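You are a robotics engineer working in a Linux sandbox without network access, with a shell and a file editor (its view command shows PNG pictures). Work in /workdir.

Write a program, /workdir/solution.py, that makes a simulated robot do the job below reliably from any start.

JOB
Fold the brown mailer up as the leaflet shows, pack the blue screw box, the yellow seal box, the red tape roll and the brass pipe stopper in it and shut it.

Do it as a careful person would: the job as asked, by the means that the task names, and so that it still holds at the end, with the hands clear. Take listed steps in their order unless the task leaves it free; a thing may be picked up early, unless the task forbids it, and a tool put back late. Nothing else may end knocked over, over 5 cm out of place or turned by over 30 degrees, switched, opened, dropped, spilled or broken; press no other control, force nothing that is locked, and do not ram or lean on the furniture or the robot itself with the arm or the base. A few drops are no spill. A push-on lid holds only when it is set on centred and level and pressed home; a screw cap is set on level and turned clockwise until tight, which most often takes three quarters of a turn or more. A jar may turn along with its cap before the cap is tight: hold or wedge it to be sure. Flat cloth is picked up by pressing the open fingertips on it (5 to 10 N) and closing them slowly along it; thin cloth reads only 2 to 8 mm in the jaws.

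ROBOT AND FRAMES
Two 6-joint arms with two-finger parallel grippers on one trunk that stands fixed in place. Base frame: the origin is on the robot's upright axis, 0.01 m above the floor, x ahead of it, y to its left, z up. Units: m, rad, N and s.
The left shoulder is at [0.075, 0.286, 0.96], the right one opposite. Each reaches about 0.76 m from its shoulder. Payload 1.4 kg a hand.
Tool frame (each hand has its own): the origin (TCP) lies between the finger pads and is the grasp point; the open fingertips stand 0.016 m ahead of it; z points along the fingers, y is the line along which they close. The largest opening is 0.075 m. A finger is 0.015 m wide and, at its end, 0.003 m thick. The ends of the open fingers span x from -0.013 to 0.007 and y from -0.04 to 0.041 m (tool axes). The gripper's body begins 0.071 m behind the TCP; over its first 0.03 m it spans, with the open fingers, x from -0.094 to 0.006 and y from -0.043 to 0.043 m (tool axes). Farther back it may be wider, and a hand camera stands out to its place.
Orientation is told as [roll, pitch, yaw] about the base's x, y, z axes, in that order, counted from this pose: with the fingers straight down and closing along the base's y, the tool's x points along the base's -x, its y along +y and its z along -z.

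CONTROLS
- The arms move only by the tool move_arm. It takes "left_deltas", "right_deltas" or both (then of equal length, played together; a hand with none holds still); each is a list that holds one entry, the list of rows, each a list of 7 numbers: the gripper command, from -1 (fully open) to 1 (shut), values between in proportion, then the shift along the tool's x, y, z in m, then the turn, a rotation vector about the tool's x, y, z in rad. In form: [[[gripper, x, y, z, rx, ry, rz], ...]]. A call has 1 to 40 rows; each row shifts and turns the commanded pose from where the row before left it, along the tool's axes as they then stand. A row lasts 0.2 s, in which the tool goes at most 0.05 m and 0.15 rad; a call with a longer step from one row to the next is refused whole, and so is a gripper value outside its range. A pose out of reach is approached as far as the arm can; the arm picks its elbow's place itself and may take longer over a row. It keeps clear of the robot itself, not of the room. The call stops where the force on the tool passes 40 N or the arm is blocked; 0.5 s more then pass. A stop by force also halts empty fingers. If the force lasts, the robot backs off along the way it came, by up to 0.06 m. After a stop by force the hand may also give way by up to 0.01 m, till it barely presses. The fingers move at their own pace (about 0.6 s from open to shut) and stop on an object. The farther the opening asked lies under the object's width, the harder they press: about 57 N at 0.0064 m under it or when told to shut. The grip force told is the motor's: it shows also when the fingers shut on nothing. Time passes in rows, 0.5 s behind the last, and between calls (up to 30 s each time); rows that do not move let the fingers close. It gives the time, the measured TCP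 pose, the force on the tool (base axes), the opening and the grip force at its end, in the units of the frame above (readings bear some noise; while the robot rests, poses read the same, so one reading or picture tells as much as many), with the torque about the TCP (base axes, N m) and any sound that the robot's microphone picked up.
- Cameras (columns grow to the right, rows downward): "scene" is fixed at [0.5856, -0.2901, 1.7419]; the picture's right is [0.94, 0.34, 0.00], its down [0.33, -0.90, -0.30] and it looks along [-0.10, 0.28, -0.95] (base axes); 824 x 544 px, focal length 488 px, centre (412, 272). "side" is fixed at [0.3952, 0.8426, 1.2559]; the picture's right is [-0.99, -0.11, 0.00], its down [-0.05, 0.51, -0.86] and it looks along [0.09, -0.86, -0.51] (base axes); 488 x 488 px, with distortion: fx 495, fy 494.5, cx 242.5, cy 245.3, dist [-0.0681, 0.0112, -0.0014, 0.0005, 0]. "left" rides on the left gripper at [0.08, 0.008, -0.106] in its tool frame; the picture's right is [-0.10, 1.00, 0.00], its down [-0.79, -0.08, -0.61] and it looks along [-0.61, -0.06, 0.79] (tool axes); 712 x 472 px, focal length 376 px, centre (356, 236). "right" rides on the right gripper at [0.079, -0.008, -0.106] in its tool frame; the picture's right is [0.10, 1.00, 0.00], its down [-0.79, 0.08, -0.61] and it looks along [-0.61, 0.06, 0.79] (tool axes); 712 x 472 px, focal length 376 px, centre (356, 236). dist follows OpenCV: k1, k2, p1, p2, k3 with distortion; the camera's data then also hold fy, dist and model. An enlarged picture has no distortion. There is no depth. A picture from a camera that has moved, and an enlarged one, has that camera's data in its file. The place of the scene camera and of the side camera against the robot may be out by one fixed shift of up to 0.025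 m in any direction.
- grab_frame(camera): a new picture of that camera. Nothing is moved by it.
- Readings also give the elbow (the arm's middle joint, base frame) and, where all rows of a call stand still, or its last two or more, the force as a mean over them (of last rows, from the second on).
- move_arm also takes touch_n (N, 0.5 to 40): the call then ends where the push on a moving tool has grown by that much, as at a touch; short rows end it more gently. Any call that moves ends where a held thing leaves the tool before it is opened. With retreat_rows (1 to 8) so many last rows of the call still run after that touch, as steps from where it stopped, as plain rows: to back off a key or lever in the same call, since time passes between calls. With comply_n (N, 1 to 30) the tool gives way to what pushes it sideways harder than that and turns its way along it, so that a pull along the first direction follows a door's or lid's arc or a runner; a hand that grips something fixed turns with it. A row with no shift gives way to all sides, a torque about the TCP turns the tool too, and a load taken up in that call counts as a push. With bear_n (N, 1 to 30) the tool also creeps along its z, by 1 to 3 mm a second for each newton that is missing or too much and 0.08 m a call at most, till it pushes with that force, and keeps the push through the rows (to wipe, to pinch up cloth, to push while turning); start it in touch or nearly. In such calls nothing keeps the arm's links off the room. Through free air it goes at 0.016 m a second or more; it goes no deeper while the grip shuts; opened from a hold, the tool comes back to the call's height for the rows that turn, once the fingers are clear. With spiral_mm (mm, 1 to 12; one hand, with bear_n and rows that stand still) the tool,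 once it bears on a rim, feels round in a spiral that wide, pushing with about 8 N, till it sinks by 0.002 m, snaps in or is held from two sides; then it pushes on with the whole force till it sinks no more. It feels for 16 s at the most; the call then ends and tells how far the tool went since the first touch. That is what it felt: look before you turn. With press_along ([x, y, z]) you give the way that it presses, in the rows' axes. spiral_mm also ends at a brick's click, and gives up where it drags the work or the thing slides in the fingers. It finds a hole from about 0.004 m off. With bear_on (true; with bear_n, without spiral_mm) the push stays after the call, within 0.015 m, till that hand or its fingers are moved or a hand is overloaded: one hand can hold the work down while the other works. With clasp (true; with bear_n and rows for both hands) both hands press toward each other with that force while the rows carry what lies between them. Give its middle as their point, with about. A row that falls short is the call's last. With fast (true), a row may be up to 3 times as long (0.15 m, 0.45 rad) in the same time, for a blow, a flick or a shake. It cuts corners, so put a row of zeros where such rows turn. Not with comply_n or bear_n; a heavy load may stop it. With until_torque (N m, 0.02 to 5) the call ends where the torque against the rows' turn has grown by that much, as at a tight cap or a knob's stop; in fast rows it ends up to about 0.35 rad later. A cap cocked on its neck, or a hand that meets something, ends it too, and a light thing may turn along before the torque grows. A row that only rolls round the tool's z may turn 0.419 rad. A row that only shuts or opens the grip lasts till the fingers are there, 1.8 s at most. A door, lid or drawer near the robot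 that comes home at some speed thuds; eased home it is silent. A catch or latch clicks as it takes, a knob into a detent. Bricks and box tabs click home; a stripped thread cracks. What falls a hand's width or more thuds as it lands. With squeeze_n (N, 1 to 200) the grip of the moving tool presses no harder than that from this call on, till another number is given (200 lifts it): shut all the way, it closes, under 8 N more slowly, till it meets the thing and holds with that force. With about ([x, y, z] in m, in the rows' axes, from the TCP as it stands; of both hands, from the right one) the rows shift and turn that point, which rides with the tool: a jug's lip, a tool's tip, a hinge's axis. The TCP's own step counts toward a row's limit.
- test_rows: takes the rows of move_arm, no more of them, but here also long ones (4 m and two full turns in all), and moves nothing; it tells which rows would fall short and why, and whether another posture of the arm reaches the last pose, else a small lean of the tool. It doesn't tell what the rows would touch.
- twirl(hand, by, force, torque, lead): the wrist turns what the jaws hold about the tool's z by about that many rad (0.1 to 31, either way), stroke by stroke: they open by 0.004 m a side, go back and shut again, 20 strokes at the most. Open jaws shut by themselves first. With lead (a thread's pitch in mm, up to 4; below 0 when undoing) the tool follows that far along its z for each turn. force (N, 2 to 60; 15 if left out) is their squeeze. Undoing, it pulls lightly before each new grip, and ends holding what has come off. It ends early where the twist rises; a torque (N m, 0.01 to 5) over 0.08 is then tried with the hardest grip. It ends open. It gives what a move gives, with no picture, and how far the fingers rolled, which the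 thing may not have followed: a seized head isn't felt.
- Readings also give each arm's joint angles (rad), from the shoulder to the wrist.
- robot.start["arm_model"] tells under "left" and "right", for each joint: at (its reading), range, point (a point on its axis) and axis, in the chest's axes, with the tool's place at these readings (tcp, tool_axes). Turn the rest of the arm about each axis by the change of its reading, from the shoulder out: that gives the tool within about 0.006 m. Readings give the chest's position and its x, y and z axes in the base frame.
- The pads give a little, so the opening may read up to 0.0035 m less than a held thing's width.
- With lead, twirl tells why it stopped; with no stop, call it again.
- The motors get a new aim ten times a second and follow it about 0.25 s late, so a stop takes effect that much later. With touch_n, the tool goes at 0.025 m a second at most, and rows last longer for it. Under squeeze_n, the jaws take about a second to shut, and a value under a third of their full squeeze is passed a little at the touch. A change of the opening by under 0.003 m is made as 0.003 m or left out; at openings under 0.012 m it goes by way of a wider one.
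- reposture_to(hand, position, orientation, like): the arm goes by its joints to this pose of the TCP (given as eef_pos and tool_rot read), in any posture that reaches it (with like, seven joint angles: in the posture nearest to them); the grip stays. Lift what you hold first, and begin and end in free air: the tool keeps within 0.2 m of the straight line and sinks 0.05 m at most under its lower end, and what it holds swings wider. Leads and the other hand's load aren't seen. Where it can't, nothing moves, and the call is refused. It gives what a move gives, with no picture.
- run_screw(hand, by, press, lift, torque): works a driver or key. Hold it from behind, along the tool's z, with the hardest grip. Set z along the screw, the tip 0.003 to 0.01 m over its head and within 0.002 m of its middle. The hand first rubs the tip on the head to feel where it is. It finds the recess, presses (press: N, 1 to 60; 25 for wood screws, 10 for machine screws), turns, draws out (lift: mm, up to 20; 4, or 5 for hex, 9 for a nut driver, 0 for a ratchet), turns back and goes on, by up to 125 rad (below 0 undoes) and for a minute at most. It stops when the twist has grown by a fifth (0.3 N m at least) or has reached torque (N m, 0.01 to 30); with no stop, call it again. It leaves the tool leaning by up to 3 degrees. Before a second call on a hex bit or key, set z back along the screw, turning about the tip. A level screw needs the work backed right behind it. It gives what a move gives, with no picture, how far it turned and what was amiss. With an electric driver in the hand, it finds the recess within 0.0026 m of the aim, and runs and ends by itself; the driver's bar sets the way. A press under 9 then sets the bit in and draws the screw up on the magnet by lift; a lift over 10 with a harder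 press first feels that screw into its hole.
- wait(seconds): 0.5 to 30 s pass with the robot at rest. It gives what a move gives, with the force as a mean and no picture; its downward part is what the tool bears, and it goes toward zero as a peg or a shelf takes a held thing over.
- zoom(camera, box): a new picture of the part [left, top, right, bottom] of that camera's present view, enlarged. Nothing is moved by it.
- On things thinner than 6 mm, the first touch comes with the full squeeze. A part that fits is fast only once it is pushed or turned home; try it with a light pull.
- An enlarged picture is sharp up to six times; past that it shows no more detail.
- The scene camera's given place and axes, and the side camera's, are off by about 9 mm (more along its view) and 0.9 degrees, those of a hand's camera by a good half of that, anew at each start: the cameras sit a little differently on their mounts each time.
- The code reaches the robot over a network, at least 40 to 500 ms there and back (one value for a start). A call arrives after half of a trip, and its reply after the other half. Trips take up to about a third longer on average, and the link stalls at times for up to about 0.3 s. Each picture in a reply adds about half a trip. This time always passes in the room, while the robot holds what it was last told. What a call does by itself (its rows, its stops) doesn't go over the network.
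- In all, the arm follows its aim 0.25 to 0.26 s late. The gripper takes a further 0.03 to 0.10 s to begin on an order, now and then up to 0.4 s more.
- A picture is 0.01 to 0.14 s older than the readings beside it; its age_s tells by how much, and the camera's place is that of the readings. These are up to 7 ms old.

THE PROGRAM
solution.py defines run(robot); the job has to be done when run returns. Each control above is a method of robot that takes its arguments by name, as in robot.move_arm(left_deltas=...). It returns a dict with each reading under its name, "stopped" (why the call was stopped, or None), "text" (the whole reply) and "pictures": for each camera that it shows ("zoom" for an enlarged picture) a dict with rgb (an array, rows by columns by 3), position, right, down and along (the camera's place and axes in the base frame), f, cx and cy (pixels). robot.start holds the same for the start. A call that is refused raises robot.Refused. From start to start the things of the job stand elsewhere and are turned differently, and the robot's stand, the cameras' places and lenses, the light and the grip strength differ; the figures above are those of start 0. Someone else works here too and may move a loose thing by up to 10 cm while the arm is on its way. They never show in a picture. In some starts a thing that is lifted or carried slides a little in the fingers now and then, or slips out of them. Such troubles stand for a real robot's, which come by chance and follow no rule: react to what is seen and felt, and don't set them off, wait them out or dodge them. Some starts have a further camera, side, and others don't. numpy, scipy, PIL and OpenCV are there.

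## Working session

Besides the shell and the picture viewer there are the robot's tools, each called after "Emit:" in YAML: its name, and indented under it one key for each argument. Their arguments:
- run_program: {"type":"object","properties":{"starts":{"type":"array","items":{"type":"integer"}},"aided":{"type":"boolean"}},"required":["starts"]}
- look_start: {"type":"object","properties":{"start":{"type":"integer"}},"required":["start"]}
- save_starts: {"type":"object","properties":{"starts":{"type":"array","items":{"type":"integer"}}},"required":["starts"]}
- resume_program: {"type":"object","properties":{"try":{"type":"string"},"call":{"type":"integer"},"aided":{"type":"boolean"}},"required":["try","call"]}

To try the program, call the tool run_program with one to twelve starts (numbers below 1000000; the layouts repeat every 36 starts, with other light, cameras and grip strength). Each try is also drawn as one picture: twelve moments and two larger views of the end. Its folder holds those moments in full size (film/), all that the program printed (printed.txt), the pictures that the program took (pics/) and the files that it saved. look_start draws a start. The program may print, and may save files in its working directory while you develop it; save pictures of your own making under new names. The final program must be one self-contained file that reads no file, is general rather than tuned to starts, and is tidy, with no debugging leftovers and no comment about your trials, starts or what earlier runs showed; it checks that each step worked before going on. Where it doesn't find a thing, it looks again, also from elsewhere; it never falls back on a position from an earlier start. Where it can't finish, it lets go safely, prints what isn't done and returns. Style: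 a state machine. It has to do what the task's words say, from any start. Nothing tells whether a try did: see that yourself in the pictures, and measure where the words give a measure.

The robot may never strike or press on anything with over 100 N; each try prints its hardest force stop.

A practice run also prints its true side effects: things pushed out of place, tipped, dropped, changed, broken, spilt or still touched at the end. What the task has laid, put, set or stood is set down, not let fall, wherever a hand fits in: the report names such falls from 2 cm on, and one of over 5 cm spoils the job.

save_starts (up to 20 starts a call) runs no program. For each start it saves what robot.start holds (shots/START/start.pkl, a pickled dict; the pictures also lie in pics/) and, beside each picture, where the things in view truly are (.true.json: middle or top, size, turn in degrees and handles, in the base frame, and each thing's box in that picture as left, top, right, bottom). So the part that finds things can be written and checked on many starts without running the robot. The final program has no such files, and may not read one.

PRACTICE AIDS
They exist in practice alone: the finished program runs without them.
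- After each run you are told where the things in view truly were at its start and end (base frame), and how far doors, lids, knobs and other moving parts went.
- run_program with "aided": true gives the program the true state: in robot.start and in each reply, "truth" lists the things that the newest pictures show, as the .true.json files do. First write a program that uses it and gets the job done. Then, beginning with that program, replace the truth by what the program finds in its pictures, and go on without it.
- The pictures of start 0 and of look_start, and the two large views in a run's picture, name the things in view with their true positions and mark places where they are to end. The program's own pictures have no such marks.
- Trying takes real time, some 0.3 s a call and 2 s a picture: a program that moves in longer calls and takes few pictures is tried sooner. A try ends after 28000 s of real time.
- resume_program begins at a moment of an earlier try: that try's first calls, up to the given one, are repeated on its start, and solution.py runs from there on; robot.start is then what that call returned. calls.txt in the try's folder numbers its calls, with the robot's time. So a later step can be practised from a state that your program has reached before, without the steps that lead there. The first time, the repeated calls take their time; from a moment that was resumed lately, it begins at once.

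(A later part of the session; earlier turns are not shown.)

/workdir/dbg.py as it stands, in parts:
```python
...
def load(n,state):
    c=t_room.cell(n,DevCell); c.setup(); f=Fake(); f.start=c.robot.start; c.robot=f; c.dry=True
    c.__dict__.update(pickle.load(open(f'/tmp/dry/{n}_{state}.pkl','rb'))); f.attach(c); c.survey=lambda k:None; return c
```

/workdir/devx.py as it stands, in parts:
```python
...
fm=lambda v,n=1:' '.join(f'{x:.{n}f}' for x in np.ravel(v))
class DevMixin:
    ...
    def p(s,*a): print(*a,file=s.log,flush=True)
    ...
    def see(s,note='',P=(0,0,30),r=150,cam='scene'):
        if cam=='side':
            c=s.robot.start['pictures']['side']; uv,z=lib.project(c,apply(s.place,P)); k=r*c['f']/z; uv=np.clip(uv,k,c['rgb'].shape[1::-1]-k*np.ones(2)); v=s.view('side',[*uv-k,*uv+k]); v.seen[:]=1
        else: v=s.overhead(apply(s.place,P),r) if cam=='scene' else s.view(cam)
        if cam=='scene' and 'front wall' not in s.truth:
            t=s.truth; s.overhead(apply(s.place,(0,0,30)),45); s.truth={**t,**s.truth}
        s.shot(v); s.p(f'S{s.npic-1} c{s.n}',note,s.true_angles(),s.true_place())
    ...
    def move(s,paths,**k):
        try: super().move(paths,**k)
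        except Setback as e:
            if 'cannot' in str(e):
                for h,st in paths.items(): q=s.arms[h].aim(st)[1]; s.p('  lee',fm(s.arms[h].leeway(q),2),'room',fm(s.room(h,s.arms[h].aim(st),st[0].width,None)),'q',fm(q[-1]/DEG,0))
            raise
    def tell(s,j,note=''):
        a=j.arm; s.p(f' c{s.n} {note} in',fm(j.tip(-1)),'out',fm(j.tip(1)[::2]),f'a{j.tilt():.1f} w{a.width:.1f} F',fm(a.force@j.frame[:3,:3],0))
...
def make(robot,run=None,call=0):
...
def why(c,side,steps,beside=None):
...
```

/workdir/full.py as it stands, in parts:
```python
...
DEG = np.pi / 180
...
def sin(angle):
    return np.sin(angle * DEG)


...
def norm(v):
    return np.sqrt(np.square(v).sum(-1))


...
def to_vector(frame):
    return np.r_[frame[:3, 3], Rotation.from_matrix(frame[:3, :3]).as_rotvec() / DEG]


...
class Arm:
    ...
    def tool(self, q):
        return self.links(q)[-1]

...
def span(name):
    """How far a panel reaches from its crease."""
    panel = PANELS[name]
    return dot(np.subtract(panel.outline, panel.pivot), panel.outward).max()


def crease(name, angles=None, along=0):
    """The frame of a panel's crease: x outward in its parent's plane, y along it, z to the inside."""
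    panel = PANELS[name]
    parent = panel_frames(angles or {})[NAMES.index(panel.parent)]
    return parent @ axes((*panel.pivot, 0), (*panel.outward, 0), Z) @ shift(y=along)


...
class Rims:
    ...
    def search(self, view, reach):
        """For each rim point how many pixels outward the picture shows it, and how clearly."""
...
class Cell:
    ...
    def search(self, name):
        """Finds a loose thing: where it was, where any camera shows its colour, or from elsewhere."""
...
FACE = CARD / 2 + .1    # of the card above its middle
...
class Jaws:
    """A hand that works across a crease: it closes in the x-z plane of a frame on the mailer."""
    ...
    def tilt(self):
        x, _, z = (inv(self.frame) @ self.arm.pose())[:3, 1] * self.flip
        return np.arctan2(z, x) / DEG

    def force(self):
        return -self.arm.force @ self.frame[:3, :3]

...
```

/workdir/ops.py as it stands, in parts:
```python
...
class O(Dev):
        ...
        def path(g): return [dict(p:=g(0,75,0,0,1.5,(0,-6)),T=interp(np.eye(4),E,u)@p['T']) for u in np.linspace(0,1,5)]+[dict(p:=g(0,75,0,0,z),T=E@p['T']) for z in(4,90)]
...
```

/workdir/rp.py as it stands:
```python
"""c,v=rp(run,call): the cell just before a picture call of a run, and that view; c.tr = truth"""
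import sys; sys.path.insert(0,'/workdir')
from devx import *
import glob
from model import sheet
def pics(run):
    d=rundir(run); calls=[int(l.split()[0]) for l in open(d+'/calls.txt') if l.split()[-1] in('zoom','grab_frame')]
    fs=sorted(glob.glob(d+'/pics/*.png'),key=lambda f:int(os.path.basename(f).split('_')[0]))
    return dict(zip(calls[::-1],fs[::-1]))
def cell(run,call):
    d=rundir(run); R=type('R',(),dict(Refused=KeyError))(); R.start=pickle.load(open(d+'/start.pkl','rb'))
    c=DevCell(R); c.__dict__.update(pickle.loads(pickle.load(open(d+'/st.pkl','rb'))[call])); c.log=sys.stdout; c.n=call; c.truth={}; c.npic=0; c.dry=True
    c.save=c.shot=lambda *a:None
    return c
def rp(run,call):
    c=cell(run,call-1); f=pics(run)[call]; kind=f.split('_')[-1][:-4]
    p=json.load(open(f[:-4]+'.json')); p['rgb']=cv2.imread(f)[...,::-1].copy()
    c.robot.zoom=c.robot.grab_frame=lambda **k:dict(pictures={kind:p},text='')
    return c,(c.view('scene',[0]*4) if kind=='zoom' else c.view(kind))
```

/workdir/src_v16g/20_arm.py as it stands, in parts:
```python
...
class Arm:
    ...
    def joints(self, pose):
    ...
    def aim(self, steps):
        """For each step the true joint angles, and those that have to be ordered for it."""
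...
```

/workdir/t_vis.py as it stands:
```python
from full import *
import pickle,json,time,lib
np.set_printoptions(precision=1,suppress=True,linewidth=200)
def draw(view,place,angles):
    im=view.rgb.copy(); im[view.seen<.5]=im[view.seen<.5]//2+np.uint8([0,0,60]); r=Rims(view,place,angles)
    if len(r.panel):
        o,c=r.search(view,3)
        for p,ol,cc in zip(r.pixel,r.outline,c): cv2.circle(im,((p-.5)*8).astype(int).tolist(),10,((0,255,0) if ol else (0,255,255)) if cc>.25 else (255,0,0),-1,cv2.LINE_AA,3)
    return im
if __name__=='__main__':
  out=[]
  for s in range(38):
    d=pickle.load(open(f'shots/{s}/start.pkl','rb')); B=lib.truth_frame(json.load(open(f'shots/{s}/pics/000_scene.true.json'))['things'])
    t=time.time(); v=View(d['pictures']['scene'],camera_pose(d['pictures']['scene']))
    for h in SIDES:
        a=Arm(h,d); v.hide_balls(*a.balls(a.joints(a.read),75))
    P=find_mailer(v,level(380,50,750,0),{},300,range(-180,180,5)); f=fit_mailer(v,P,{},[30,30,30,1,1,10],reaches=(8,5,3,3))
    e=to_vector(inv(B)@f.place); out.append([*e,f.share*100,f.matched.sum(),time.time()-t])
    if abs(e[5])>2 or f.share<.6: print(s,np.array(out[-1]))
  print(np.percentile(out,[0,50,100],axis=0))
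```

```bash
cd /workdir; cat devx.py | head -120; sed -n '/== .* lift_edges/,/== .* stand_flaps/p' runs/130_start1001/log.txt | grep -v "^V" | cut -c1-170 | tail -22
```

```text
import sys,os,copy,pickle,json
sys.path.insert(0,'/workdir')
import full
from full import *
import lib
Arm.drift=np.zeros(3)
from t_vis import draw
def short(n): return {'tuck':'tf','left wing':'llw','right wing':'rlw'}.get(n) or ''.join(w[0] for w in n.split())
fm=lambda v,n=1:' '.join(f'{x:.{n}f}' for x in np.ravel(v))
class DevMixin:
    def setup(s,call=0,st=None):
        s.log=open('log.txt','w'); s.n=call; s.st=st or {}; s.npic=0; s.truth={}; s.dry=False; s.verbose=0
    def p(s,*a): print(*a,file=s.log,flush=True)
    def save(s):
        s.st[s.n]=pickle.dumps({k:v for k,v in s.__dict__.items() if k not in('robot','log','st','n','npic','lastview','truth','heard','dry')}); pickle.dump(s.st,open('st.pkl','wb'))
    def call(s,name,**a):
        if name!='move_arm': s.save()
        r=super().call(name,**a); s.n+=1; s.t=r.get('t')
        if name in('zoom','grab_frame'): s.truth={t['name'].replace('brown mailer ',''):t for t in r.get('truth',[])}
        for k,v in r.items():
            if name not in('zoom','grab_frame') and not k.startswith(('left','right','chest','truth','pictures','text','stopped','arm_model','stops','head')) and k!='t': s.p(f'  c{s.n}',k,v)
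        if r.get('stopped'): s.p(f'  c{s.n} STOP',r['stopped'][:110])
        for l in r['text'].split('\n'):
            if any(w in l.lower() for w in ('out of reach',)): s.p(f'  c{s.n} !!',l[:170])
        s.save(); return r
    def view(s,camera,box=None):
        s.lastview=v=super().view(camera,box); return v
    def shot(s,v,place=None,angles=None):
        cv2.imwrite(f'v{s.npic}.png',draw(v,s.place if place is None else place,s.angles if angles is None else angles)[...,::-1]); cv2.imwrite(f'r{s.npic}.png',v.rgb[...,::-1])
        pickle.dump(dict(pose=v.pose,focal=v.focal,centre=v.centre,seen=np.packbits(v.seen>.5),place=s.place,angles=s.angles,truth=s.truth),open(f'r{s.npic}.pkl','wb')); s.npic+=1
    def true_angles(s): return ' '.join(f"{''.join(w[0] for w in k.split())}{t['now']:.0f}" for k,t in sorted(s.truth.items()) if abs(t.get('now',0))>1.5 and (abs(t.get('now',0)-90)>1.6 or 'lid' in k or 'tuck' in k))
    def match(s,view,free=None,**k):
        f=super().match(view,free,**k); s.shot(view,f.place,f.angles)
        s.p(f'V{s.npic-1} c{s.n} {f.share:.2f}/{f.matched.sum():.0f} d',fm(to_vector(inv(s.place)@f.place)[[0,1,2,5]],0),*[f'{short(n)}={f.angles.get(n,0):.0f}/{f.matched[NAMES.index(n)]:.0f}' for n in free or()],'|',s.true_angles()); return f
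    def see(s,note='',P=(0,0,30),r=150,cam='scene'):
        if cam=='side':
            c=s.robot.start['pictures']['side']; uv,z=lib.project(c,apply(s.place,P)); k=r*c['f']/z; uv=np.clip(uv,k,c['rgb'].shape[1::-1]-k*np.ones(2)); v=s.view('side',[*uv-k,*uv+k]); v.seen[:]=1
        else: v=s.overhead(apply(s.place,P),r) if cam=='scene' else s.view(cam)
        if cam=='scene' and 'front wall' not in s.truth:
            t=s.truth; s.overhead(apply(s.place,(0,0,30)),45); s.truth={**t,**s.truth}
        s.shot(v); s.p(f'S{s.npic-1} c{s.n}',note,s.true_angles(),s.true_place())
    def true_place(s):
        t=s.truth.get('brown mailer')
        return '@'+fm(apply(inv(s.place),np.array(t['centre'])*1000),0)+f" y{t['yaw']-heading(s.place):.0f} t{t['tilt']}"+s.true_goods() if t else ''
    def true_goods(s):
        t=s.truth['brown mailer']; F=inv(level(*np.array(t['centre'])*1000,t['yaw']))
        return ''.join(f" {n.split()[0]}:{fm(p,0)}/{(s.truth[n]['yaw']-t['yaw']+45)%90-45:.0f}/{s.truth[n]['tilt']:.0f}" for n in GOODS if n in s.truth and abs(p:=apply(F,np.array(s.truth[n]['centre'])*1000)).max()<95)
    def watch(s,side,P,eye):
        a=s.arms[side]; P,eye=apply(s.place,P),apply(s.place,eye)
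        st=max((Step(axes(eye,X,P-eye)@turn(2,r*DEG)@turn(0,-12*DEG)@inv(a.mount),OPEN) for r in range(0,360,15)),key=lambda t:s.ease(side,[t]))
        s.p('watch',fm(s.ease(side,[st]),2)); s.travel(side,st)
    def choose(s,*a,**k):
        j=super().choose(*a,**k); s.p('choose',j.side,j.flip,j.pitch,fm(j.local[:3,3],0),f'ease {j.ease:.2f}',*[f'| {k.flip} {k.pitch} {fm(k.local[:2,3],0)}' for k in j.partners]); return j
    def choose_pair(s,*a,**k):
        j0=super().choose_pair(*a,**k); s.p('pair',*[f'{j.side} {j.flip} {j.pitch} {fm(j.local[:2,3],0)} e{j.ease:.2f} |' for j in (j0,j0.holder)]); return j0
    def send(s,orders,pace,*a):
        s.save(); super().send(orders,pace,*a)
        for h in orders:
            e=to_vector(inv(s.arms[h].order)@s.arms[h].read)
            if pace>40 and (norm(e[:3])>4 or norm(e[3:])>1.2): s.p(f'  c{s.n} travel err',fm(e))
    def move(s,paths,**k):
        try: super().move(paths,**k)
        except Setback as e:
            if 'cannot' in str(e):
                for h,st in paths.items(): q=s.arms[h].aim(st)[1]; s.p('  lee',fm(s.arms[h].leeway(q),2),'room',fm(s.room(h,s.arms[h].aim(st),st[0].width,None)),'q',fm(q[-1]/DEG,0))
            raise
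    def tell(s,j,note=''):
        a=j.arm; s.p(f' c{s.n} {note} in',fm(j.tip(-1)),'out',fm(j.tip(1)[::2]),f'a{j.tilt():.1f} w{a.width:.1f} F',fm(a.force@j.frame[:3,:3],0))
class DevCell(DevMixin,Job): pass
def rundir(run):
    import glob
    if run=='-': return sorted(glob.glob('/workdir/runs/*'))[-1]
    n,_,k=str(run).partition('/'); return glob.glob(f'/workdir/runs/{int(n):03d}_start{k or "*"}')[0]
class Shim:
    def __init__(s,robot,start): s._r=robot; s.start=start
    def __getattr__(s,k): return getattr(s._r,k)
def make(robot,run=None,call=0):
    if run is None:
        c=DevCell(robot); c.setup(); pickle.dump({k:v for k,v in robot.start.items()},open('start.pkl','wb')); return c
    import glob,shutil
    d=rundir(run); shutil.copy(d+'/start.pkl','start.pkl')
    c=DevCell(Shim(robot,pickle.load(open('start.pkl','rb')))); st={k:v for k,v in pickle.load(open(d+'/st.pkl','rb')).items() if k<=call}
    c.__dict__.update(pickle.loads(st[call])); c.setup(call,st)
    if hasattr(type(robot),'dry'): robot.attach(c); c.dry=True
    return c

_move=Jaws.move
def _told(j,steps,**k):
    import inspect
    f=inspect.stack()[1]
    try: _move(j,steps,**k)
    finally:
        if getattr(j.cell,'verbose',1) and (not j.cell.dry or 'v' in sys.argv): j.cell.tell(j,f.function)
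Jaws.move=_told

def why(c,side,steps,beside=None):
    a=c.arms[side]; q,o=a.aim(steps); b=np.r_[a.undrifted(np.array([s.pose for s in steps]))-a.offset,o]; wd=max(s.width for s in steps); out=[]
    for qq,s in zip(q,steps):
        ce,r=a.balls(qq,s.width); fr=c.place@panel_frames({**c.angles,**s.angles})
        d=box_distance((ce-fr[:,None,:3,3])@fr[:,:3,:3],*BOUNDS)-r; d=np.r_[d,[ce[:,2]-c.place[2,3]-r]]; d[:,:BLADES]=99
        i,k=np.unravel_index(d.argmin(),d.shape); out.append((d.min(),f'{d.min():.0f}:{short((NAMES+["T"])[i])}/{k}'))
    L=np.c_[b-a.low,a.high-b,b[:,2]-.5]; i,k=np.unravel_index(L.argmin(),L.shape)
    return f'lee {L.min():.2f}(J{k%6+1}{"-+s"[k//6]}@{i%len(steps)}{"o"*(i//len(steps))}) trunk {c.room(side,(q,o),wd,None):.0f} oth {c.room(side,(q,o),wd,beside):.0f} clut {(c.clutter(a.balls(q,wd)[0])-r).min():.0f} card {min(out)[1]}@{np.argmin([o[0] for o in out])} q {fm(q[[0,-1],1:]/DEG,0)}'

def _do(c,f,*a): c.p('==',c.n,f.__name__,*[x for x in a if isinstance(x,str)]); return f(*a)
DevMixin.do=_do
np.set_printoptions(precision=1,suppress=True)
DevMixin.why=why
full.fm=fm
_opt=Hands.options
def _options(s,frames,steps,*a,**k):
    o=_opt(s,frames,steps,*a,**k)
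    if 'o' in sys.argv:
        for j in o[:8]: s.p('   opt',j.side,j.flip,j.pitch,fm(j.local[:3,3],0),why(s,j.side,steps(j),k.get('beside')))
    return o
DevCell.options=_options

class Halt(Exception): pass
def _failed(c):
    import traceback
== 100 lift_edges
choose left 1 30 -165 0 0 ease 0.13
choose right -1 10 165 0 0 ease 0.33
choose right 1 -30 -90 80 0 ease 0.14
choose left 1 10 90 80 0 ease 0.20
choose left -1 0 30 -56 0 ease 0.31
  c160 STOP stopped in row 12 (left hand): the force on the tool passed its limit at 40 N (the readings are from after the
!! 160 stopped in row 12 (left hand): the force on the tool passed its limit at 40 N (the readings are from after the stop); the commanded pose is now the measured one
   at lift_edges stand lift _told move move move send send
S21 c161 failed fw13 rbe25 riw24 @1 2 -2 y1 t0
```

```bash
cd /workdir && cat > /tmp/lf.py <<'E'
import sys; sys.path.insert(0,'/workdir')
from rp import *
import re
for d in sorted(glob.glob('runs/115_*')+glob.glob('runs/124_*')+glob.glob('runs/130_*')+glob.glob('runs/132_*')):
    L=open(d+'/log.txt').read(); m=re.search(r'== (\d+) lift_edges',L); 
    if not m: continue
    m2=re.search(r'== (\d+) stand_flaps',L); st=pickle.load(open(d+'/st.pkl','rb'))
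    a,b=int(m[1]),int(m2[1]) if m2 else max(st); out=[]
    for l in open(d+'/calls.txt'):
        w=l.split(); n=int(w[0])
        if a<n<b and w[-1]=='wait' and n-1 in st:
            S=pickle.loads(st[n-1]); S0=pickle.loads(st[n-2]); h=max(SIDES,key=lambda h:norm(S['arms'][h].force)); A=S['arms'][h]
            out.append(f"{norm(S0['arms'][h].force):.0f}>{norm(A.force[:2]):.0f},{A.force[2]:.0f} w{A.width:.0f}")
    print(d[5:],' | '.join(out))
E
python3 /tmp/lf.py; sed -n '155,161p' runs/130_start1001/calls.txt
```

```text
115_start109 22>5,14 w45 | 22>4,20 w61 | 26>2,28 w63 | 19>7,17 w48 | 24>8,19 w48 | 0>0,19 w0 | 26>6,22 w60
115_start113 26>5,18 w58 | 26>1,30 w63 | 22>2,17 w30 | 20>4,20 w47 | 21>7,17 w48 | 23>6,23 w61
115_start115 23>2,26 w64 | 26>2,27 w64 | 22>2,22 w48 | 23>1,22 w48 | 24>5,25 w61
115_start119 22>5,20 w63 | 29>1,30 w64 | 21>4,21 w48 | 24>8,18 w48 | 21>5,22 w61
115_start124 24>4,24 w63 | 25>1,28 w64 | 22>4,21 w48 | 26>2,24 w48 | 27>5,26 w61
115_start131 24>5,21 w63 | 25>1,29 w64 | 21>3,20 w48 | 22>7,18 w49 | 27>3,28 w62
115_start132 21>3,22 w64 | 27>1,28 w63 | 23>7,18 w48 | 24>7,20 w48 | 25>4,25 w61
115_start136 20>4,18 w58 | 27>3,26 w63 | 20>7,17 w48 | 24>3,22 w48 | 26>2,22 w31 | 25>2,26 w60
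115_start35 24>2,20 w64 | 24>7,22 w63 | 16>5,20 w49 | 23>4,20 w49 | 23>7,20 w61
124_start112 23>2,24 w63 | 27>9,20 w63 | 22>2,22 w47 | 24>0,23 w48 | 27>3,27 w61
124_start206 22>7,17 w59 | 25>2,30 w63 | 20>7,18 w48 | 23>8,18 w48 | 23>5,23 w61
124_start217 25>5,22 w64 | 27>1,31 w64 | 22>2,18 w20 | 19>4,21 w49 | 21>3,21 w47 | 26>7,24 w61
124_start230 26>7,19 w59 | 27>1,28 w63 | 23>3,20 w48 | 25>3,22 w48 | 30>2,29 w60
124_start258 23>5,18 w64 | 26>2,30 w63 | 24>8,19 w48 | 25>1,25 w48 | 29>3,30 w61
130_start1001 22>5,18 w58 | 27>1,28 w63 | 25>4,22 w48 | 23>6,19 w48
130_start1008 19>3,27 w63 | 26>1,30 w64 | 19>6,18 w48 | 22>8,18 w48 | 24>6,23 w61
155 428.4 s grab_frame
156 430.3 s move_arm
157 431.8 s move_arm
158 433.0 s move_arm
159 434.4 s move_arm
160 437.2 s move_arm
161 437.3 s zoom
```

```bash
cd /workdir && cat src/20_arm.py | sed -n '1,164p' | grep -v '^$' | sed -n '1,30p;48,140p'; python3 - <<'E'
import sys; sys.path.insert(0,'/workdir')
from rp import *
for n in (159,160):
    c=cell('130/1001',n); a=c.arms['left']; print(n,fm(a.joints(a.read)/DEG,0),fm(a.force),fm(a.width),fm(to_vector(c.place)[[0,1,5]],0))
c=cell('130/1001',159); a=c.arms['left']
j=Jaws(c,'left',crease('front wall',along=30),-1,0)
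print(fm(j.local[:3,3]),fm(j.tip(-1)))
for t in (0,12,24,36,42,48):
    s=j(t,62,-1,0,FACE,(0,-23)); q,o=a.aim([s]); print(t,fm(q/DEG,0),'|',fm(o/DEG,0),why(c,'left',[s]).split(' q')[0])
E
```

```text
# ---------------------------------------------------------------- arms
SIDES = ('left', 'right')
OPEN = 75
TIP = np.array([0, 0, 17.2])
PALM = np.array([7, 0, -66.])
SERVO = np.array([250, 300, 200, 12.8, 12.8, 10.2])         # N m / rad
STRAIN = .31        # rad; a joint that gives way much farther counts as blocked
STIFFNESS = 3.5     # N / mm of a hand that presses straight down
FLEX = np.array([.04, .04, .04, .35, .45, .4]) * DEG        # behind the motors, per N m
HOME = np.array([0, 14, 92, 74, 90, 0]) * DEG               # here the tool's place reads about true
PLAY = np.array([.1, .1, .15, .2, .2, .2]) * DEG
MASSES = [(1, 1.47, (0, 0, 130)), (2, .98, (120, 0, 55)), (3, .47, (60, 0, 50)),
          (4, .4, (35, 0, 0)), (5, .75, (5, 0, 75))]
TRUNK = [((-200, -432, 790), (166, 432, 882)), ((-140, -40, 0), (5, 40, 2000))]
SHOULDER = 62       # radius of its housing
FINGER = np.array([(1, 1, 12, 3), (3, 3, -4, 4), (-17, 3, -4, 4), (0, 6, -22, 6), (-33, 6, -22, 6),
                   (-2, 8, -40, 8), (-25, 8, -40, 8), (-49, 8, -40, 8), (-5, 11, -58, 11),
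                   (-45, 11, -58, 11), (-85, 11, -62, 11), (-3, 13, -76, 12), (-45, 13, -76, 12),
                   (-87, 13, -76, 12)], float)
ENDS, BLADES = 3, 17      # so many of an arm's balls, the first ones, cover its load and fingertips, and its blades
CAMERA = 53             # the number of the ball that covers its camera
@dataclass
class Step:
    """Where the tool shall truly be, and the force that it shall exert with its point `at`."""
    pose: np.ndarray
    width: float
    force: np.ndarray = field(default_factory=lambda: np.zeros(3))
    at: np.ndarray = field(default_factory=lambda: TIP)
    angles: dict = field(default_factory=dict)      # the folds that have changed by this step
    place: np.ndarray = None                        # where the mailer has been drawn to by then
    """Kinematics, give and calibration of one arm; all of it works on stacks of poses too."""
    def __init__(self, side, start):
        self.side = side
        self.sign = 1 if side == 'left' else -1
        self.shoulder = np.array([60, 300 * self.sign, 960.])
        self.low, self.high = np.delete(start['arm_model'][side]['range'], 2, 0).T
        self.offset, self.flex, self.tip = np.zeros(6), FLEX, TIP
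        self.drift = np.zeros(3)        # by which the tool stands beside where the joints put it
        self.note(start)
        self.mount = inv(self.read) @ camera_pose(start['pictures'][side])
        self.drawn_mount = self.mount.copy()
        self.order, self.opening, self.squeeze = self.read, self.width, 200
        self.load = 0       # radius of the thing that the hand carries
    def note(self, reply):
        def reading(name):
            return np.array(reply[f'{self.side}_{name}'])
        self.read = shift(*reading('eef_pos') * 1000)
        self.read[:3, :3] = Rotation.from_euler('xyz', reading('tool_rot')).as_matrix() * [-1, 1, -1]
        self.force, self.torque = reading('ft_force'), reading('wrist_torque')
        self.width = float(reading('width')) * 1000
    def links(self, q):
        s, q = self.sign, np.moveaxis(q, -1, 0)
        out = [turn(2, -s * q[0], self.shoulder)]
        for step in (turn(1, q[1], (20, 0, 0)), turn(1, q[2] - np.pi / 2, (0, 0, 264)),
                     turn(1, q[3], (245, 0, 60)), turn(2, s * (q[4] - np.pi / 2), (74, 0, 0)),
                     turn(1, np.pi / 2) @ turn(2, -s * q[5]), shift(44, 0, 166.3)):
            out.append(out[-1] @ step)
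        return out
    def tool(self, q):
        return self.links(q)[-1]
    def joints(self, pose):
        s, x, z = self.sign, pose[..., :3, 0], pose[..., :3, 2]
        wrist = pose[..., :3, 3] - 44 * x - 166.3 * z - self.shoulder
        outward = unit(wrist * [1, 1, 0])
        across = cross(Z, outward)
        lean = np.clip(dot(z, across), -1, 1)
        link = unit(z - lean[..., None] * across)
        under = cross(across, link)
        far, high = dot(wrist - 74 * link, outward) - 20, (wrist - 74 * link)[..., 2]
        upper, fore = 264, np.hypot(245, 60)
        bend = np.arccos(np.clip((far ** 2 + high ** 2 - upper ** 2 - fore ** 2) / (2 * upper * fore), -1, 1))
        second = np.arctan2(far, high) - np.arctan2(fore * np.sin(bend), upper + fore * np.cos(bend))
        third = bend + np.arctan2(60, 245)
        return np.stack([-s * np.arctan2(outward[..., 1], outward[..., 0]), second, third,
                         np.arctan2(-link[..., 2], dot(link, outward)) - second - third + np.pi / 2,
                         np.pi / 2 + s * np.arcsin(lean),
                         -s * np.arctan2(dot(cross(under, x), z), dot(under, x))], -1)
    def leeway(self, q):
        """How far, in rad, the joints are from their stops and the elbow from being stretched."""
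        return np.minimum(np.minimum(q - self.low, self.high - q).min(-1), (q[..., 2] - .5) / 2)
    def torques(self, links, point, force, torque=(0, 0, 0)):
        s = self.sign
        lines = [(2, -s), (1, 1), (1, 1), (1, 1), (2, s), (2, -s)]
        return np.stack([k * dot(link[..., :3, i], cross(point - link[..., :3, 3], force) / 1000 + torque)
                         for link, (i, k) in zip(links, lines)], -1)
    def sag(self, q, load=0.):
        """What the joints truly stand at beyond their readings."""
        links = self.links(q)
        for k, mass, centre in MASSES:
            load = load + self.torques(links, carried(links[k], centre), -9.81 * mass * Z) * (np.arange(6) <= k)
        return self.offset + self.flex * load + PLAY * np.tanh(load / .2)
    def drifted(self, pose, q, sign):
        """The joint angles for a pose with the drift added or taken off; less of it is left as the elbow stretches."""
        share = np.minimum(1, 45 * np.sin(q[..., 2:3] / 2 - .12) / max(norm(self.drift), 1))
        return self.joints(turn(0, np.zeros(q.shape[:-1]), sign * share * self.drift) @ pose)
    def undrifted(self, pose):
        return self.drifted(pose, self.drifted(pose, self.joints(pose), -1), -1)
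    def true_angles(self, q, load=0.):
        return self.drifted(self.tool(q + self.sag(q, load)), q, 1)
    def pose(self, loaded=True):
        """The tool's true pose by the last readings."""
        q = self.joints(self.read)
        load = self.torques(self.links(q), self.read[:3, 3], self.force, self.torque)
        return self.tool(self.true_angles(q, load * loaded))
    def aim(self, steps):
        """For each step the true joint angles, and those that have to be ordered for it."""
        poses = np.array([step.pose for step in steps])
        q = self.joints(poses)
        load = self.torques(self.links(q), carried(poses, [step.at for step in steps]),
                            -np.array([step.force for step in steps]))
        load /= np.maximum(1, abs(load / SERVO).max(-1, keepdims=True) / STRAIN)
        return q, self.undrifted(poses) - self.sag(q, load) - load / SERVO
    def balls(self, q, width):
        """Centres and radii of balls that cover the arm, from the fingertips up."""
        parts, links = [(6, hand_balls(width, self.load)), *LIMBS], self.links(q)
        return (np.concatenate([carried(links[k][..., None, :, :], part[:, :3]) for k, part in parts], -2),
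                np.concatenate([part[:, 3] for _, part in parts]))
159 55 52 79 47 94 5 1.7 -1.1 25.4 71.1 357 55 -51
160 40 57 73 56 58 -11 0.3 -1.7 0.1 63.8 357 55 -51
30.0 -56.5 0.0 -6.0 3.4 2.7
0 52 52 79 49 90 2 | 54 54 81 42 89 4 lee 0.71(J4+@0) trunk 53 oth 53 clut 177 card 63:b/17@0
12 47 52 79 50 78 -3 | 49 53 81 43 81 -3 lee 0.70(J4+@0) trunk 81 oth 81 clut 165 card 59:b/17@0
24 43 54 76 53 66 -9 | 44 55 78 45 73 -9 lee 0.64(J4+@0) trunk 87 oth 87 clut 153 card 52:b/17@0
36 38 59 70 60 55 -15 | 40 60 73 49 65 -17 lee 0.55(J4+@0) trunk 82 oth 82 clut 133 card 43:b/17@0
42 36 62 66 64 50 -19 | 38 63 70 51 61 -21 lee 0.47(J4+@0) trunk 77 oth 77 clut 118 card 37:b/17@0
48 34 66 61 70 44 -24 | 36 66 65 55 57 -26 lee 0.38(J4+@0) trunk 72 oth 72 clut 105 card 30:b/17@0
```

```bash
cd /workdir && for s in 1003 1007 1001; do grep -h Setback runs/129_start$s/printed.txt | cut -c1-110; awk '$1>90 && $1<215 {printf "%s", ($4=="move_arm"?"m":$4=="wait"?"W":$4=="zoom"?"z":"g")}' runs/129_start$s/calls.txt; echo; done; cat peek.py; ls runs/129_start1003 runs/129_start1003/pics | head -20
```

```text
Setback in lift_edges: stopped in row 13 (left hand): the force on the tool passed its limit at 40 N (the read
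Setback in lift_edges: stopped in row 13 (left hand): the force on the tool passed its limit at 40 N (the read
mmmmmmmmmmzzmgmmmmmWmgmzmgmmmmmWmgmzmgmmmmmWmgmzmmgmmmmmWmgmmzmgmmmmmmmmzmgmmmmmmmmzzmmmmmWmgmzmmmmmWmgmzmmmmmWmgmzmmmmWmmmz
Setback in lift_edges: stopped in row 13 (left hand): the force on the tool passed its limit at 40 N (the read
Setback in pack_goods: the left hand does not hold what it should
Setback in pack_goods: the left hand does not hold what it should
mgmgmgmgmgmgmgmgzmmmmmmmmmmzzmmmmmmmmmmmmmzmmmmmmmmmmmmmzmgmmmmmWmgmzmgmmmmmWmgmzmgmmmmmWmgmzmgmmmmmWmgmzmmmmmmmmmmmmmmzmgmm
Setback in stand_flaps: a pose was out of reach
Setback in stand_flaps: a pose was out of reach
Setback in stand_flaps: a pose was out of reach
Setback in stand_flaps: a pose was out of reach
Setback in stand_flaps: a pose was out of reach
mmmmmmmmmmzzmgmmmmmmmWmgmzmgmmmmmmWmgmzmgmmmmmWmgmzmgmmmmmWmgmzmmgmmmmmWmgmmzmgmmmmmWmgmzmmmmzmmmmzmmmmzmmmmzmmmm
import cv2, numpy as np
def run(robot):
    s=robot.start
    print(s.get('stopped'), *[f"{k} {np.round(s[k],3)}" for k in s if k.startswith(('right_','left_')) and k.endswith(('pos','rot','width','force'))])
    T={}
    for cam in ('scene','side','left','right'):
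        try: r=robot.grab_frame(camera=cam)
        except Exception as e: continue
        p=r['pictures'][cam]
        if cam in('scene','side'):
            m=[t for t in r['truth'] if t['name'].startswith('brown mailer')][0]
            d=np.array(m.get('centre') or m.get('top'))+[0,0,.05]-p['position']; z=d@p['along']; u=p['cx']+p['f']*(d@p['right'])/z; v=p['cy']+p['f']*(d@p['down'])/z; k=.18*p['f']/z
            r=robot.zoom(camera=cam,box=[max(0,u-k),max(0,v-k),u+k,v+k]); p=r['pictures']['zoom']
        T.update({t['name']:t for t in r['truth']})
        cv2.imwrite(f'k_{cam}.png',p['rgb'][...,::-1])
    print({k[13:]:t.get('now') for k,t in T.items() if any(w in k for w in('lid','tuck','back wall','front wall'))},T.get('brown mailer'))
runs/129_start1003:
calls.txt
film
film.png
pics
printed.txt
solution.py

runs/129_start1003/pics:
000_left.json
000_left.png
000_right.json
000_right.png
000_scene.json
000_scene.png
000_side.json
000_side.png
005_scene.json
005_scene.png
006_zoom.json
```

```bash
cd /workdir && cat > solution.py <<'E'
import sys; sys.path.insert(0,'/workdir')
from devx import *
def run(robot):
    c=make(robot,'130/1001',159); c.verbose=1
    jaws=Jaws(c,'left',crease('front wall',along=30),-1,0)
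    top,press,squeeze=48,23,18; length=span('front wall'); inner=(length-75)*.58
    a=jaws.arm
    s=jaws(jaws.tilt(),length-inner,-1,inner,FACE,(0,-press),length+2)
    jaws.trim[2]=(a.order[:3,3]-a.tool(a.aim([s])[1][0])[:3,3])[2]; c.p('trim',jaws.trim)
    width=a.width
    st=[jaws(top * part, width + (length - 3 - width) * part, -1, inner + (width - length) * part,
                        FACE + part, (-.2 * squeeze * sin(top * part), -press), 0) for part in np.r_[-.02, np.linspace(.02, 1, 12)]]
    for k in (slice(0,8),slice(8,10),slice(10,11),slice(11,12),slice(12,13)):
        try: jaws.move(st[k],squeeze=squeeze)
        except Setback as e: c.see('x'); break
        c.p(fm(a.joints(a.read)/DEG,0),'|',fm(a.joints(a.order)/DEG,0),fm(a.torque,2))
    c.see('end',(0,0,60),250); c.see('end',(0,0,60),250,cam='side') if 'side' in robot.start['pictures'] or 'side' in c.robot.start['pictures'] else 0
E
```

```text
(no output)
```

Emit:
resume_program:
  try: "130_start1001"
  call: 159
  aided: true

```text
start 1001: the program ran to its end; ended at 442 s after 7 calls; force stops 0; side effects: order box is still touched; picture: runs/145_start1001/film.png
truly, at the start (base frame, m): brown mailer middle [0.365, 0.048, 0.746], turned -21.0 degrees; blue screw box middle [0.683, -0.183, 0.756], turned 4.0 degrees; brown mailer inside top [0.367, 0.052, 0.747], turned -21.0 degrees; yellow seal box middle [0.621, -0.127, 0.756], turned 4.0 degrees; red tape roll middle [0.619, -0.249, 0.756], turned 0.0 degrees; brass pipe stopper middle [0.693, -0.256, 0.758], turned 0.0 degrees; brown mailer left outer wall middle [0.248, 0.094, 0.746], turned to -0.0 degrees (shut 90.0, open 0.0); brown mailer left front ear middle [0.226, 0.008, 0.746], turned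 to -0.0 degrees (shut 90.0, open 0.0); brown mailer left wall top middle [0.215, 0.107, 0.746], turned to 0.0 degrees (shut 90.0, open 0.0); brown mailer left inner wall middle [0.182, 0.119, 0.746], turned to 0.0 degrees (shut 90.0, open 0.0); brown mailer front wall middle [0.333, -0.035, 0.746], turned to 0.0 degrees (shut 90.0, open 0.0); brown mailer left back ear middle [0.29, 0.171, 0.746], turned to 0.0 degrees (shut 90.0, open 0.0); brown mailer back wall middle [0.398, 0.131, 0.746], turned to -0.0 degrees (shut 90.0, open 0.0); brown mailer left lid wing middle [0.331, 0.251, 0.746], turned to 0.0 degrees (shut 90.0, open 0.0); brown mailer right front ear middle [0.441, -0.075, 0.746], turned to -0.0 degrees (shut 90.0, open 0.0); brown mailer right outer wall middle [0.483, 0.002, 0.746], turned to -0.0 degrees (shut 90.0, open 0.0)
truly, at the end (base frame, m): brown mailer middle [0.356, 0.053, 0.746], turned -51.0 degrees; blue screw box middle [0.683, -0.183, 0.756], turned 4.0 degrees; brown mailer inside top [0.359, 0.056, 0.747], turned -51.0 degrees; yellow seal box middle [0.621, -0.127, 0.756], turned 4.0 degrees; red tape roll middle [0.619, -0.249, 0.756], turned 0.0 degrees; brass pipe stopper middle [0.693, -0.256, 0.758], turned 0.0 degrees; brown mailer front wall middle [0.288, -0.003, 0.751], turned to 9.4 degrees (shut 90.0, open 0.0); brown mailer right front ear middle [0.362, -0.091, 0.751], turned to 0.0 degrees (shut 90.0, open 0.0); brown mailer right outer wall middle [0.436, -0.044, 0.746], turned to 0.2 degrees (shut 90.0, open 0.0); brown mailer back wall middle [0.425, 0.11, 0.746], turned to -0.0 degrees (shut 90.0, open 0.0); brown mailer right wall top middle [0.459, -0.072, 0.746], turned to -0.0 degrees (shut 90.0, open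 0.0); brown mailer left front ear middle [0.216, 0.087, 0.751], turned to 0.0 degrees (shut 90.0, open 0.0); brown mailer right back ear middle [0.496, 0.022, 0.756], turned to 24.6 degrees (shut 90.0, open 0.0); brown mailer left outer wall middle [0.276, 0.151, 0.746], turned to 0.2 degrees (shut 90.0, open 0.0); brown mailer right inner wall middle [0.48, -0.097, 0.759], turned to 23.6 degrees (shut 90.0, open 0.0); brown mailer left back ear middle [0.352, 0.196, 0.757], turned to 25.0 degrees (shut 90.0, open 0.0)
truly, parts that move: brown mailer left outer wall turns from 90 (shut) to 0 (open) degrees: -0 at the start, -0 to 0.2 on the way, 0.2 at the end; brown mailer left front ear turns from 90 (shut) to 0 (open) degrees: -0 at the start, -0 to -0 on the way, 0 at the end; brown mailer left wall top turns from 90 (shut) to 0 (open) degrees: 0 at the start, -0.5 to 0.2 on the way, -0.5 at the end; brown mailer left inner wall turns from 90 (shut) to 0 (open) degrees: 0 at the start, 0 to 43.8 on the way, 17.2 at the end; brown mailer front wall turns from 90 (shut) to 0 (open) degrees: 0 at the start, 0 to 30.9 on the way, 9.4 at the end; brown mailer left back ear turns from 90 (shut) to 0 (open) degrees: 0 at the start, 0 to 50.8 on the way, 25 at the end; brown mailer back wall turns from 90 (shut) to 0 (open) degrees: -0 at the start, -0.1 to -0 on the way, -0 at the end; brown mailer left lid wing turns from 90 (shut) to 0 (open) degrees: 0 at the start, 0 to 0.5 on the way, 0.5 at the end
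```

```bash
cd /workdir && cat runs/145_start1001/log.txt | cut -c1-160
```

```text
trim [0.  0.  2.4]
 c160 run in -2.6 -0.6 -0.4 out 57.0 29.5 a26.6 w66.7 F 3 -1 24
43 54 76 52 66 -8 | 43 56 77 46 72 -11 0.35 -0.53 -0.07
 c161 run in -0.9 0.7 -0.3 out 34.6 22.8 a33.0 w42.3 F 0 1 22
40 58 73 55 60 -13 | 40 59 74 48 67 -17 0.23 -0.15 -0.01
 c162 run in 3.2 0.7 -0.6 out 7.8 2.5 a33.8 w5.5 F 1 -1 14
38 60 70 56 60 -17 | 38 61 71 50 64 -20 -0.01 0.12 -0.01
 c163 run in 2.0 0.8 -1.0 out 2.0 -1.0 a37.1 w0.0 F 1 -2 14
37 62 68 58 57 -20 | 37 63 68 52 62 -23 0.04 0.16 -0.02
 c164 run in 1.8 0.3 -0.9 out 1.8 -0.9 a41.6 w0.0 F 1 -3 14
35 65 64 62 53 -23 | 35 66 65 55 59 -27 0.00 0.16 0.01
S0 c165 end fw9 lbe25 rbe25 riw24 @1 -2 -2 y-0 t0
S1 c166 end fw9 lbe25 rbe25 riw24 @1 -2 -2 y-0 t0
```

```bash
cd /workdir && python3 - <<'E'
s=open('solution.py').read()
s=s.replace("s=jaws(jaws.tilt(),","s=jaws(-CARD/75/DEG-.2,").replace("(slice(0,8),slice(8,10),slice(10,11),slice(11,12),slice(12,13))","(slice(0,10),slice(10,11),slice(11,12),slice(12,13))").replace("    width=a.width\n","    width=a.width; c.p(fm(to_vector(inv(a.order)@a.tool(a.aim([jaws(-CARD/75/DEG-.2,length-inner,-1,inner,FACE,(0,-press),length+2)])[1][0]))), width, a.opening); c.tell(jaws)\n")
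open('solution.py','w').write(s)
E
```

```text
(no output)
```

Emit:
resume_program:
  try: "130_start1001"
  call: 159
  aided: true

```text
start 1001: the program ran to its end; ended at 440 s after 6 calls; force stops 0; side effects: order box is still touched; picture: runs/146_start1001/film.png
truly, at the start (base frame, m): brown mailer middle [0.365, 0.048, 0.746], turned -21.0 degrees; blue screw box middle [0.683, -0.183, 0.756], turned 4.0 degrees; brown mailer inside top [0.367, 0.052, 0.747], turned -21.0 degrees; yellow seal box middle [0.621, -0.127, 0.756], turned 4.0 degrees; red tape roll middle [0.619, -0.249, 0.756], turned 0.0 degrees; brass pipe stopper middle [0.693, -0.256, 0.758], turned 0.0 degrees; brown mailer left outer wall middle [0.248, 0.094, 0.746], turned to -0.0 degrees (shut 90.0, open 0.0); brown mailer left front ear middle [0.226, 0.008, 0.746], turned to -0.0 degrees (shut 90.0, open 0.0); brown mailer left wall top middle [0.215, 0.107, 0.746], turned to 0.0 degrees (shut 90.0, open 0.0); brown mailer left inner wall middle [0.182, 0.119, 0.746], turned to 0.0 degrees (shut 90.0, open 0.0); brown mailer front wall middle [0.333, -0.035, 0.746], turned to 0.0 degrees (shut 90.0, open 0.0); brown mailer left back ear middle [0.29, 0.171, 0.746], turned to 0.0 degrees (shut 90.0, open 0.0); brown mailer back wall middle [0.398, 0.131, 0.746], turned to -0.0 degrees (shut 90.0, open 0.0); brown mailer left lid wing middle [0.331, 0.251, 0.746], turned to 0.0 degrees (shut 90.0, open 0.0); brown mailer right front ear middle [0.441, -0.075, 0.746], turned to -0.0 degrees (shut 90.0, open 0.0); brown mailer right outer wall middle [0.483, 0.002, 0.746], turned to -0.0 degrees (shut 90.0, open 0.0)
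truly, at the end (base frame, m): brown mailer middle [0.358, 0.055, 0.746], turned -50.0 degrees; blue screw box middle [0.683, -0.183, 0.756], turned 4.0 degrees; brown mailer inside top [0.361, 0.058, 0.747], turned -50.0 degrees; yellow seal box middle [0.621, -0.127, 0.756], turned 4.0 degrees; red tape roll middle [0.619, -0.249, 0.756], turned 0.0 degrees; brass pipe stopper middle [0.693, -0.256, 0.758], turned 0.0 degrees; brown mailer front wall middle [0.29, -0.001, 0.753], turned to 13.3 degrees (shut 90.0, open 0.0); brown mailer right front ear middle [0.365, -0.089, 0.753], turned to 0.0 degrees (shut 90.0, open 0.0); brown mailer right outer wall middle [0.439, -0.042, 0.746], turned to 0.1 degrees (shut 90.0, open 0.0); brown mailer back wall middle [0.427, 0.112, 0.746], turned to 0.0 degrees (shut 90.0, open 0.0); brown mailer right wall top middle [0.461, -0.069, 0.746], turned to -0.0 degrees (shut 90.0, open 0.0); brown mailer left front ear middle [0.218, 0.088, 0.753], turned to 0.0 degrees (shut 90.0, open 0.0); brown mailer right back ear middle [0.497, 0.024, 0.756], turned to 24.6 degrees (shut 90.0, open 0.0); brown mailer left outer wall middle [0.278, 0.152, 0.746], turned to 0.3 degrees (shut 90.0, open 0.0); brown mailer right inner wall middle [0.482, -0.095, 0.759], turned to 23.5 degrees (shut 90.0, open 0.0); brown mailer left back ear middle [0.353, 0.198, 0.757], turned to 25.0 degrees (shut 90.0, open 0.0)
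truly, parts that move: brown mailer left outer wall turns from 90 (shut) to 0 (open) degrees: -0 at the start, -0 to 0.4 on the way, 0.3 at the end; brown mailer left front ear turns from 90 (shut) to 0 (open) degrees: -0 at the start, -0 to -0 on the way, 0 at the end; brown mailer left wall top turns from 90 (shut) to 0 (open) degrees: 0 at the start, -0.5 to 0 on the way, -0.4 at the end; brown mailer left inner wall turns from 90 (shut) to 0 (open) degrees: 0 at the start, 0 to 0 on the way, 0 at the end; brown mailer front wall turns from 90 (shut) to 0 (open) degrees: 0 at the start, 0 to 15.3 on the way, 13.3 at the end; brown mailer left back ear turns from 90 (shut) to 0 (open) degrees: 0 at the start, 0 to 25 on the way, 25 at the end; brown mailer back wall turns from 90 (shut) to 0 (open) degrees: -0 at the start, -0 to -0 on the way, 0 at the end; brown mailer left lid wing turns from 90 (shut) to 0 (open) degrees: 0 at the start, 0 to 0 on the way, 0 at the end
```

```bash
cd /workdir && cat runs/146_start1001/log.txt | cut -c1-160
```

```text
trim [0.  0.  2.5]
0.0 0.0 0.0 0.0 -0.0 0.0 71.1 66.2
 c159  in -6.0 3.4 0.2 out 65.0 -2.5 a-2.1 w71.1 F -1 2 25
 c160 run in -1.5 -0.2 -0.0 out 48.8 34.8 a34.7 w61.2 F 1 0 24
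40 57 73 56 59 -13 | 40 59 74 48 67 -17 0.21 -0.19 -0.09
 c161 run in -1.1 0.1 -0.6 out 34.3 26.3 a37.3 w44.4 F 1 -0 19
38 60 70 58 57 -16 | 38 61 71 50 64 -20 0.15 -0.07 0.06
 c162 run in -1.0 1.0 -0.3 out 17.4 14.9 a39.6 w23.8 F 0 1 18
37 62 68 60 55 -19 | 37 63 68 52 62 -23 0.10 0.05 -0.10
 c163 run in -1.4 2.2 -0.9 out -1.4 -0.9 a41.4 w0.0 F -1 1 14
35 65 64 62 53 -24 | 35 66 65 55 59 -27 0.03 0.12 0.09
S0 c164 end fw13 lbe25 rbe25 riw24 @1 1 -2 y1 t0
S1 c165 end fw13 lbe25 rbe25 riw24 @1 1 -2 y1 t0
```

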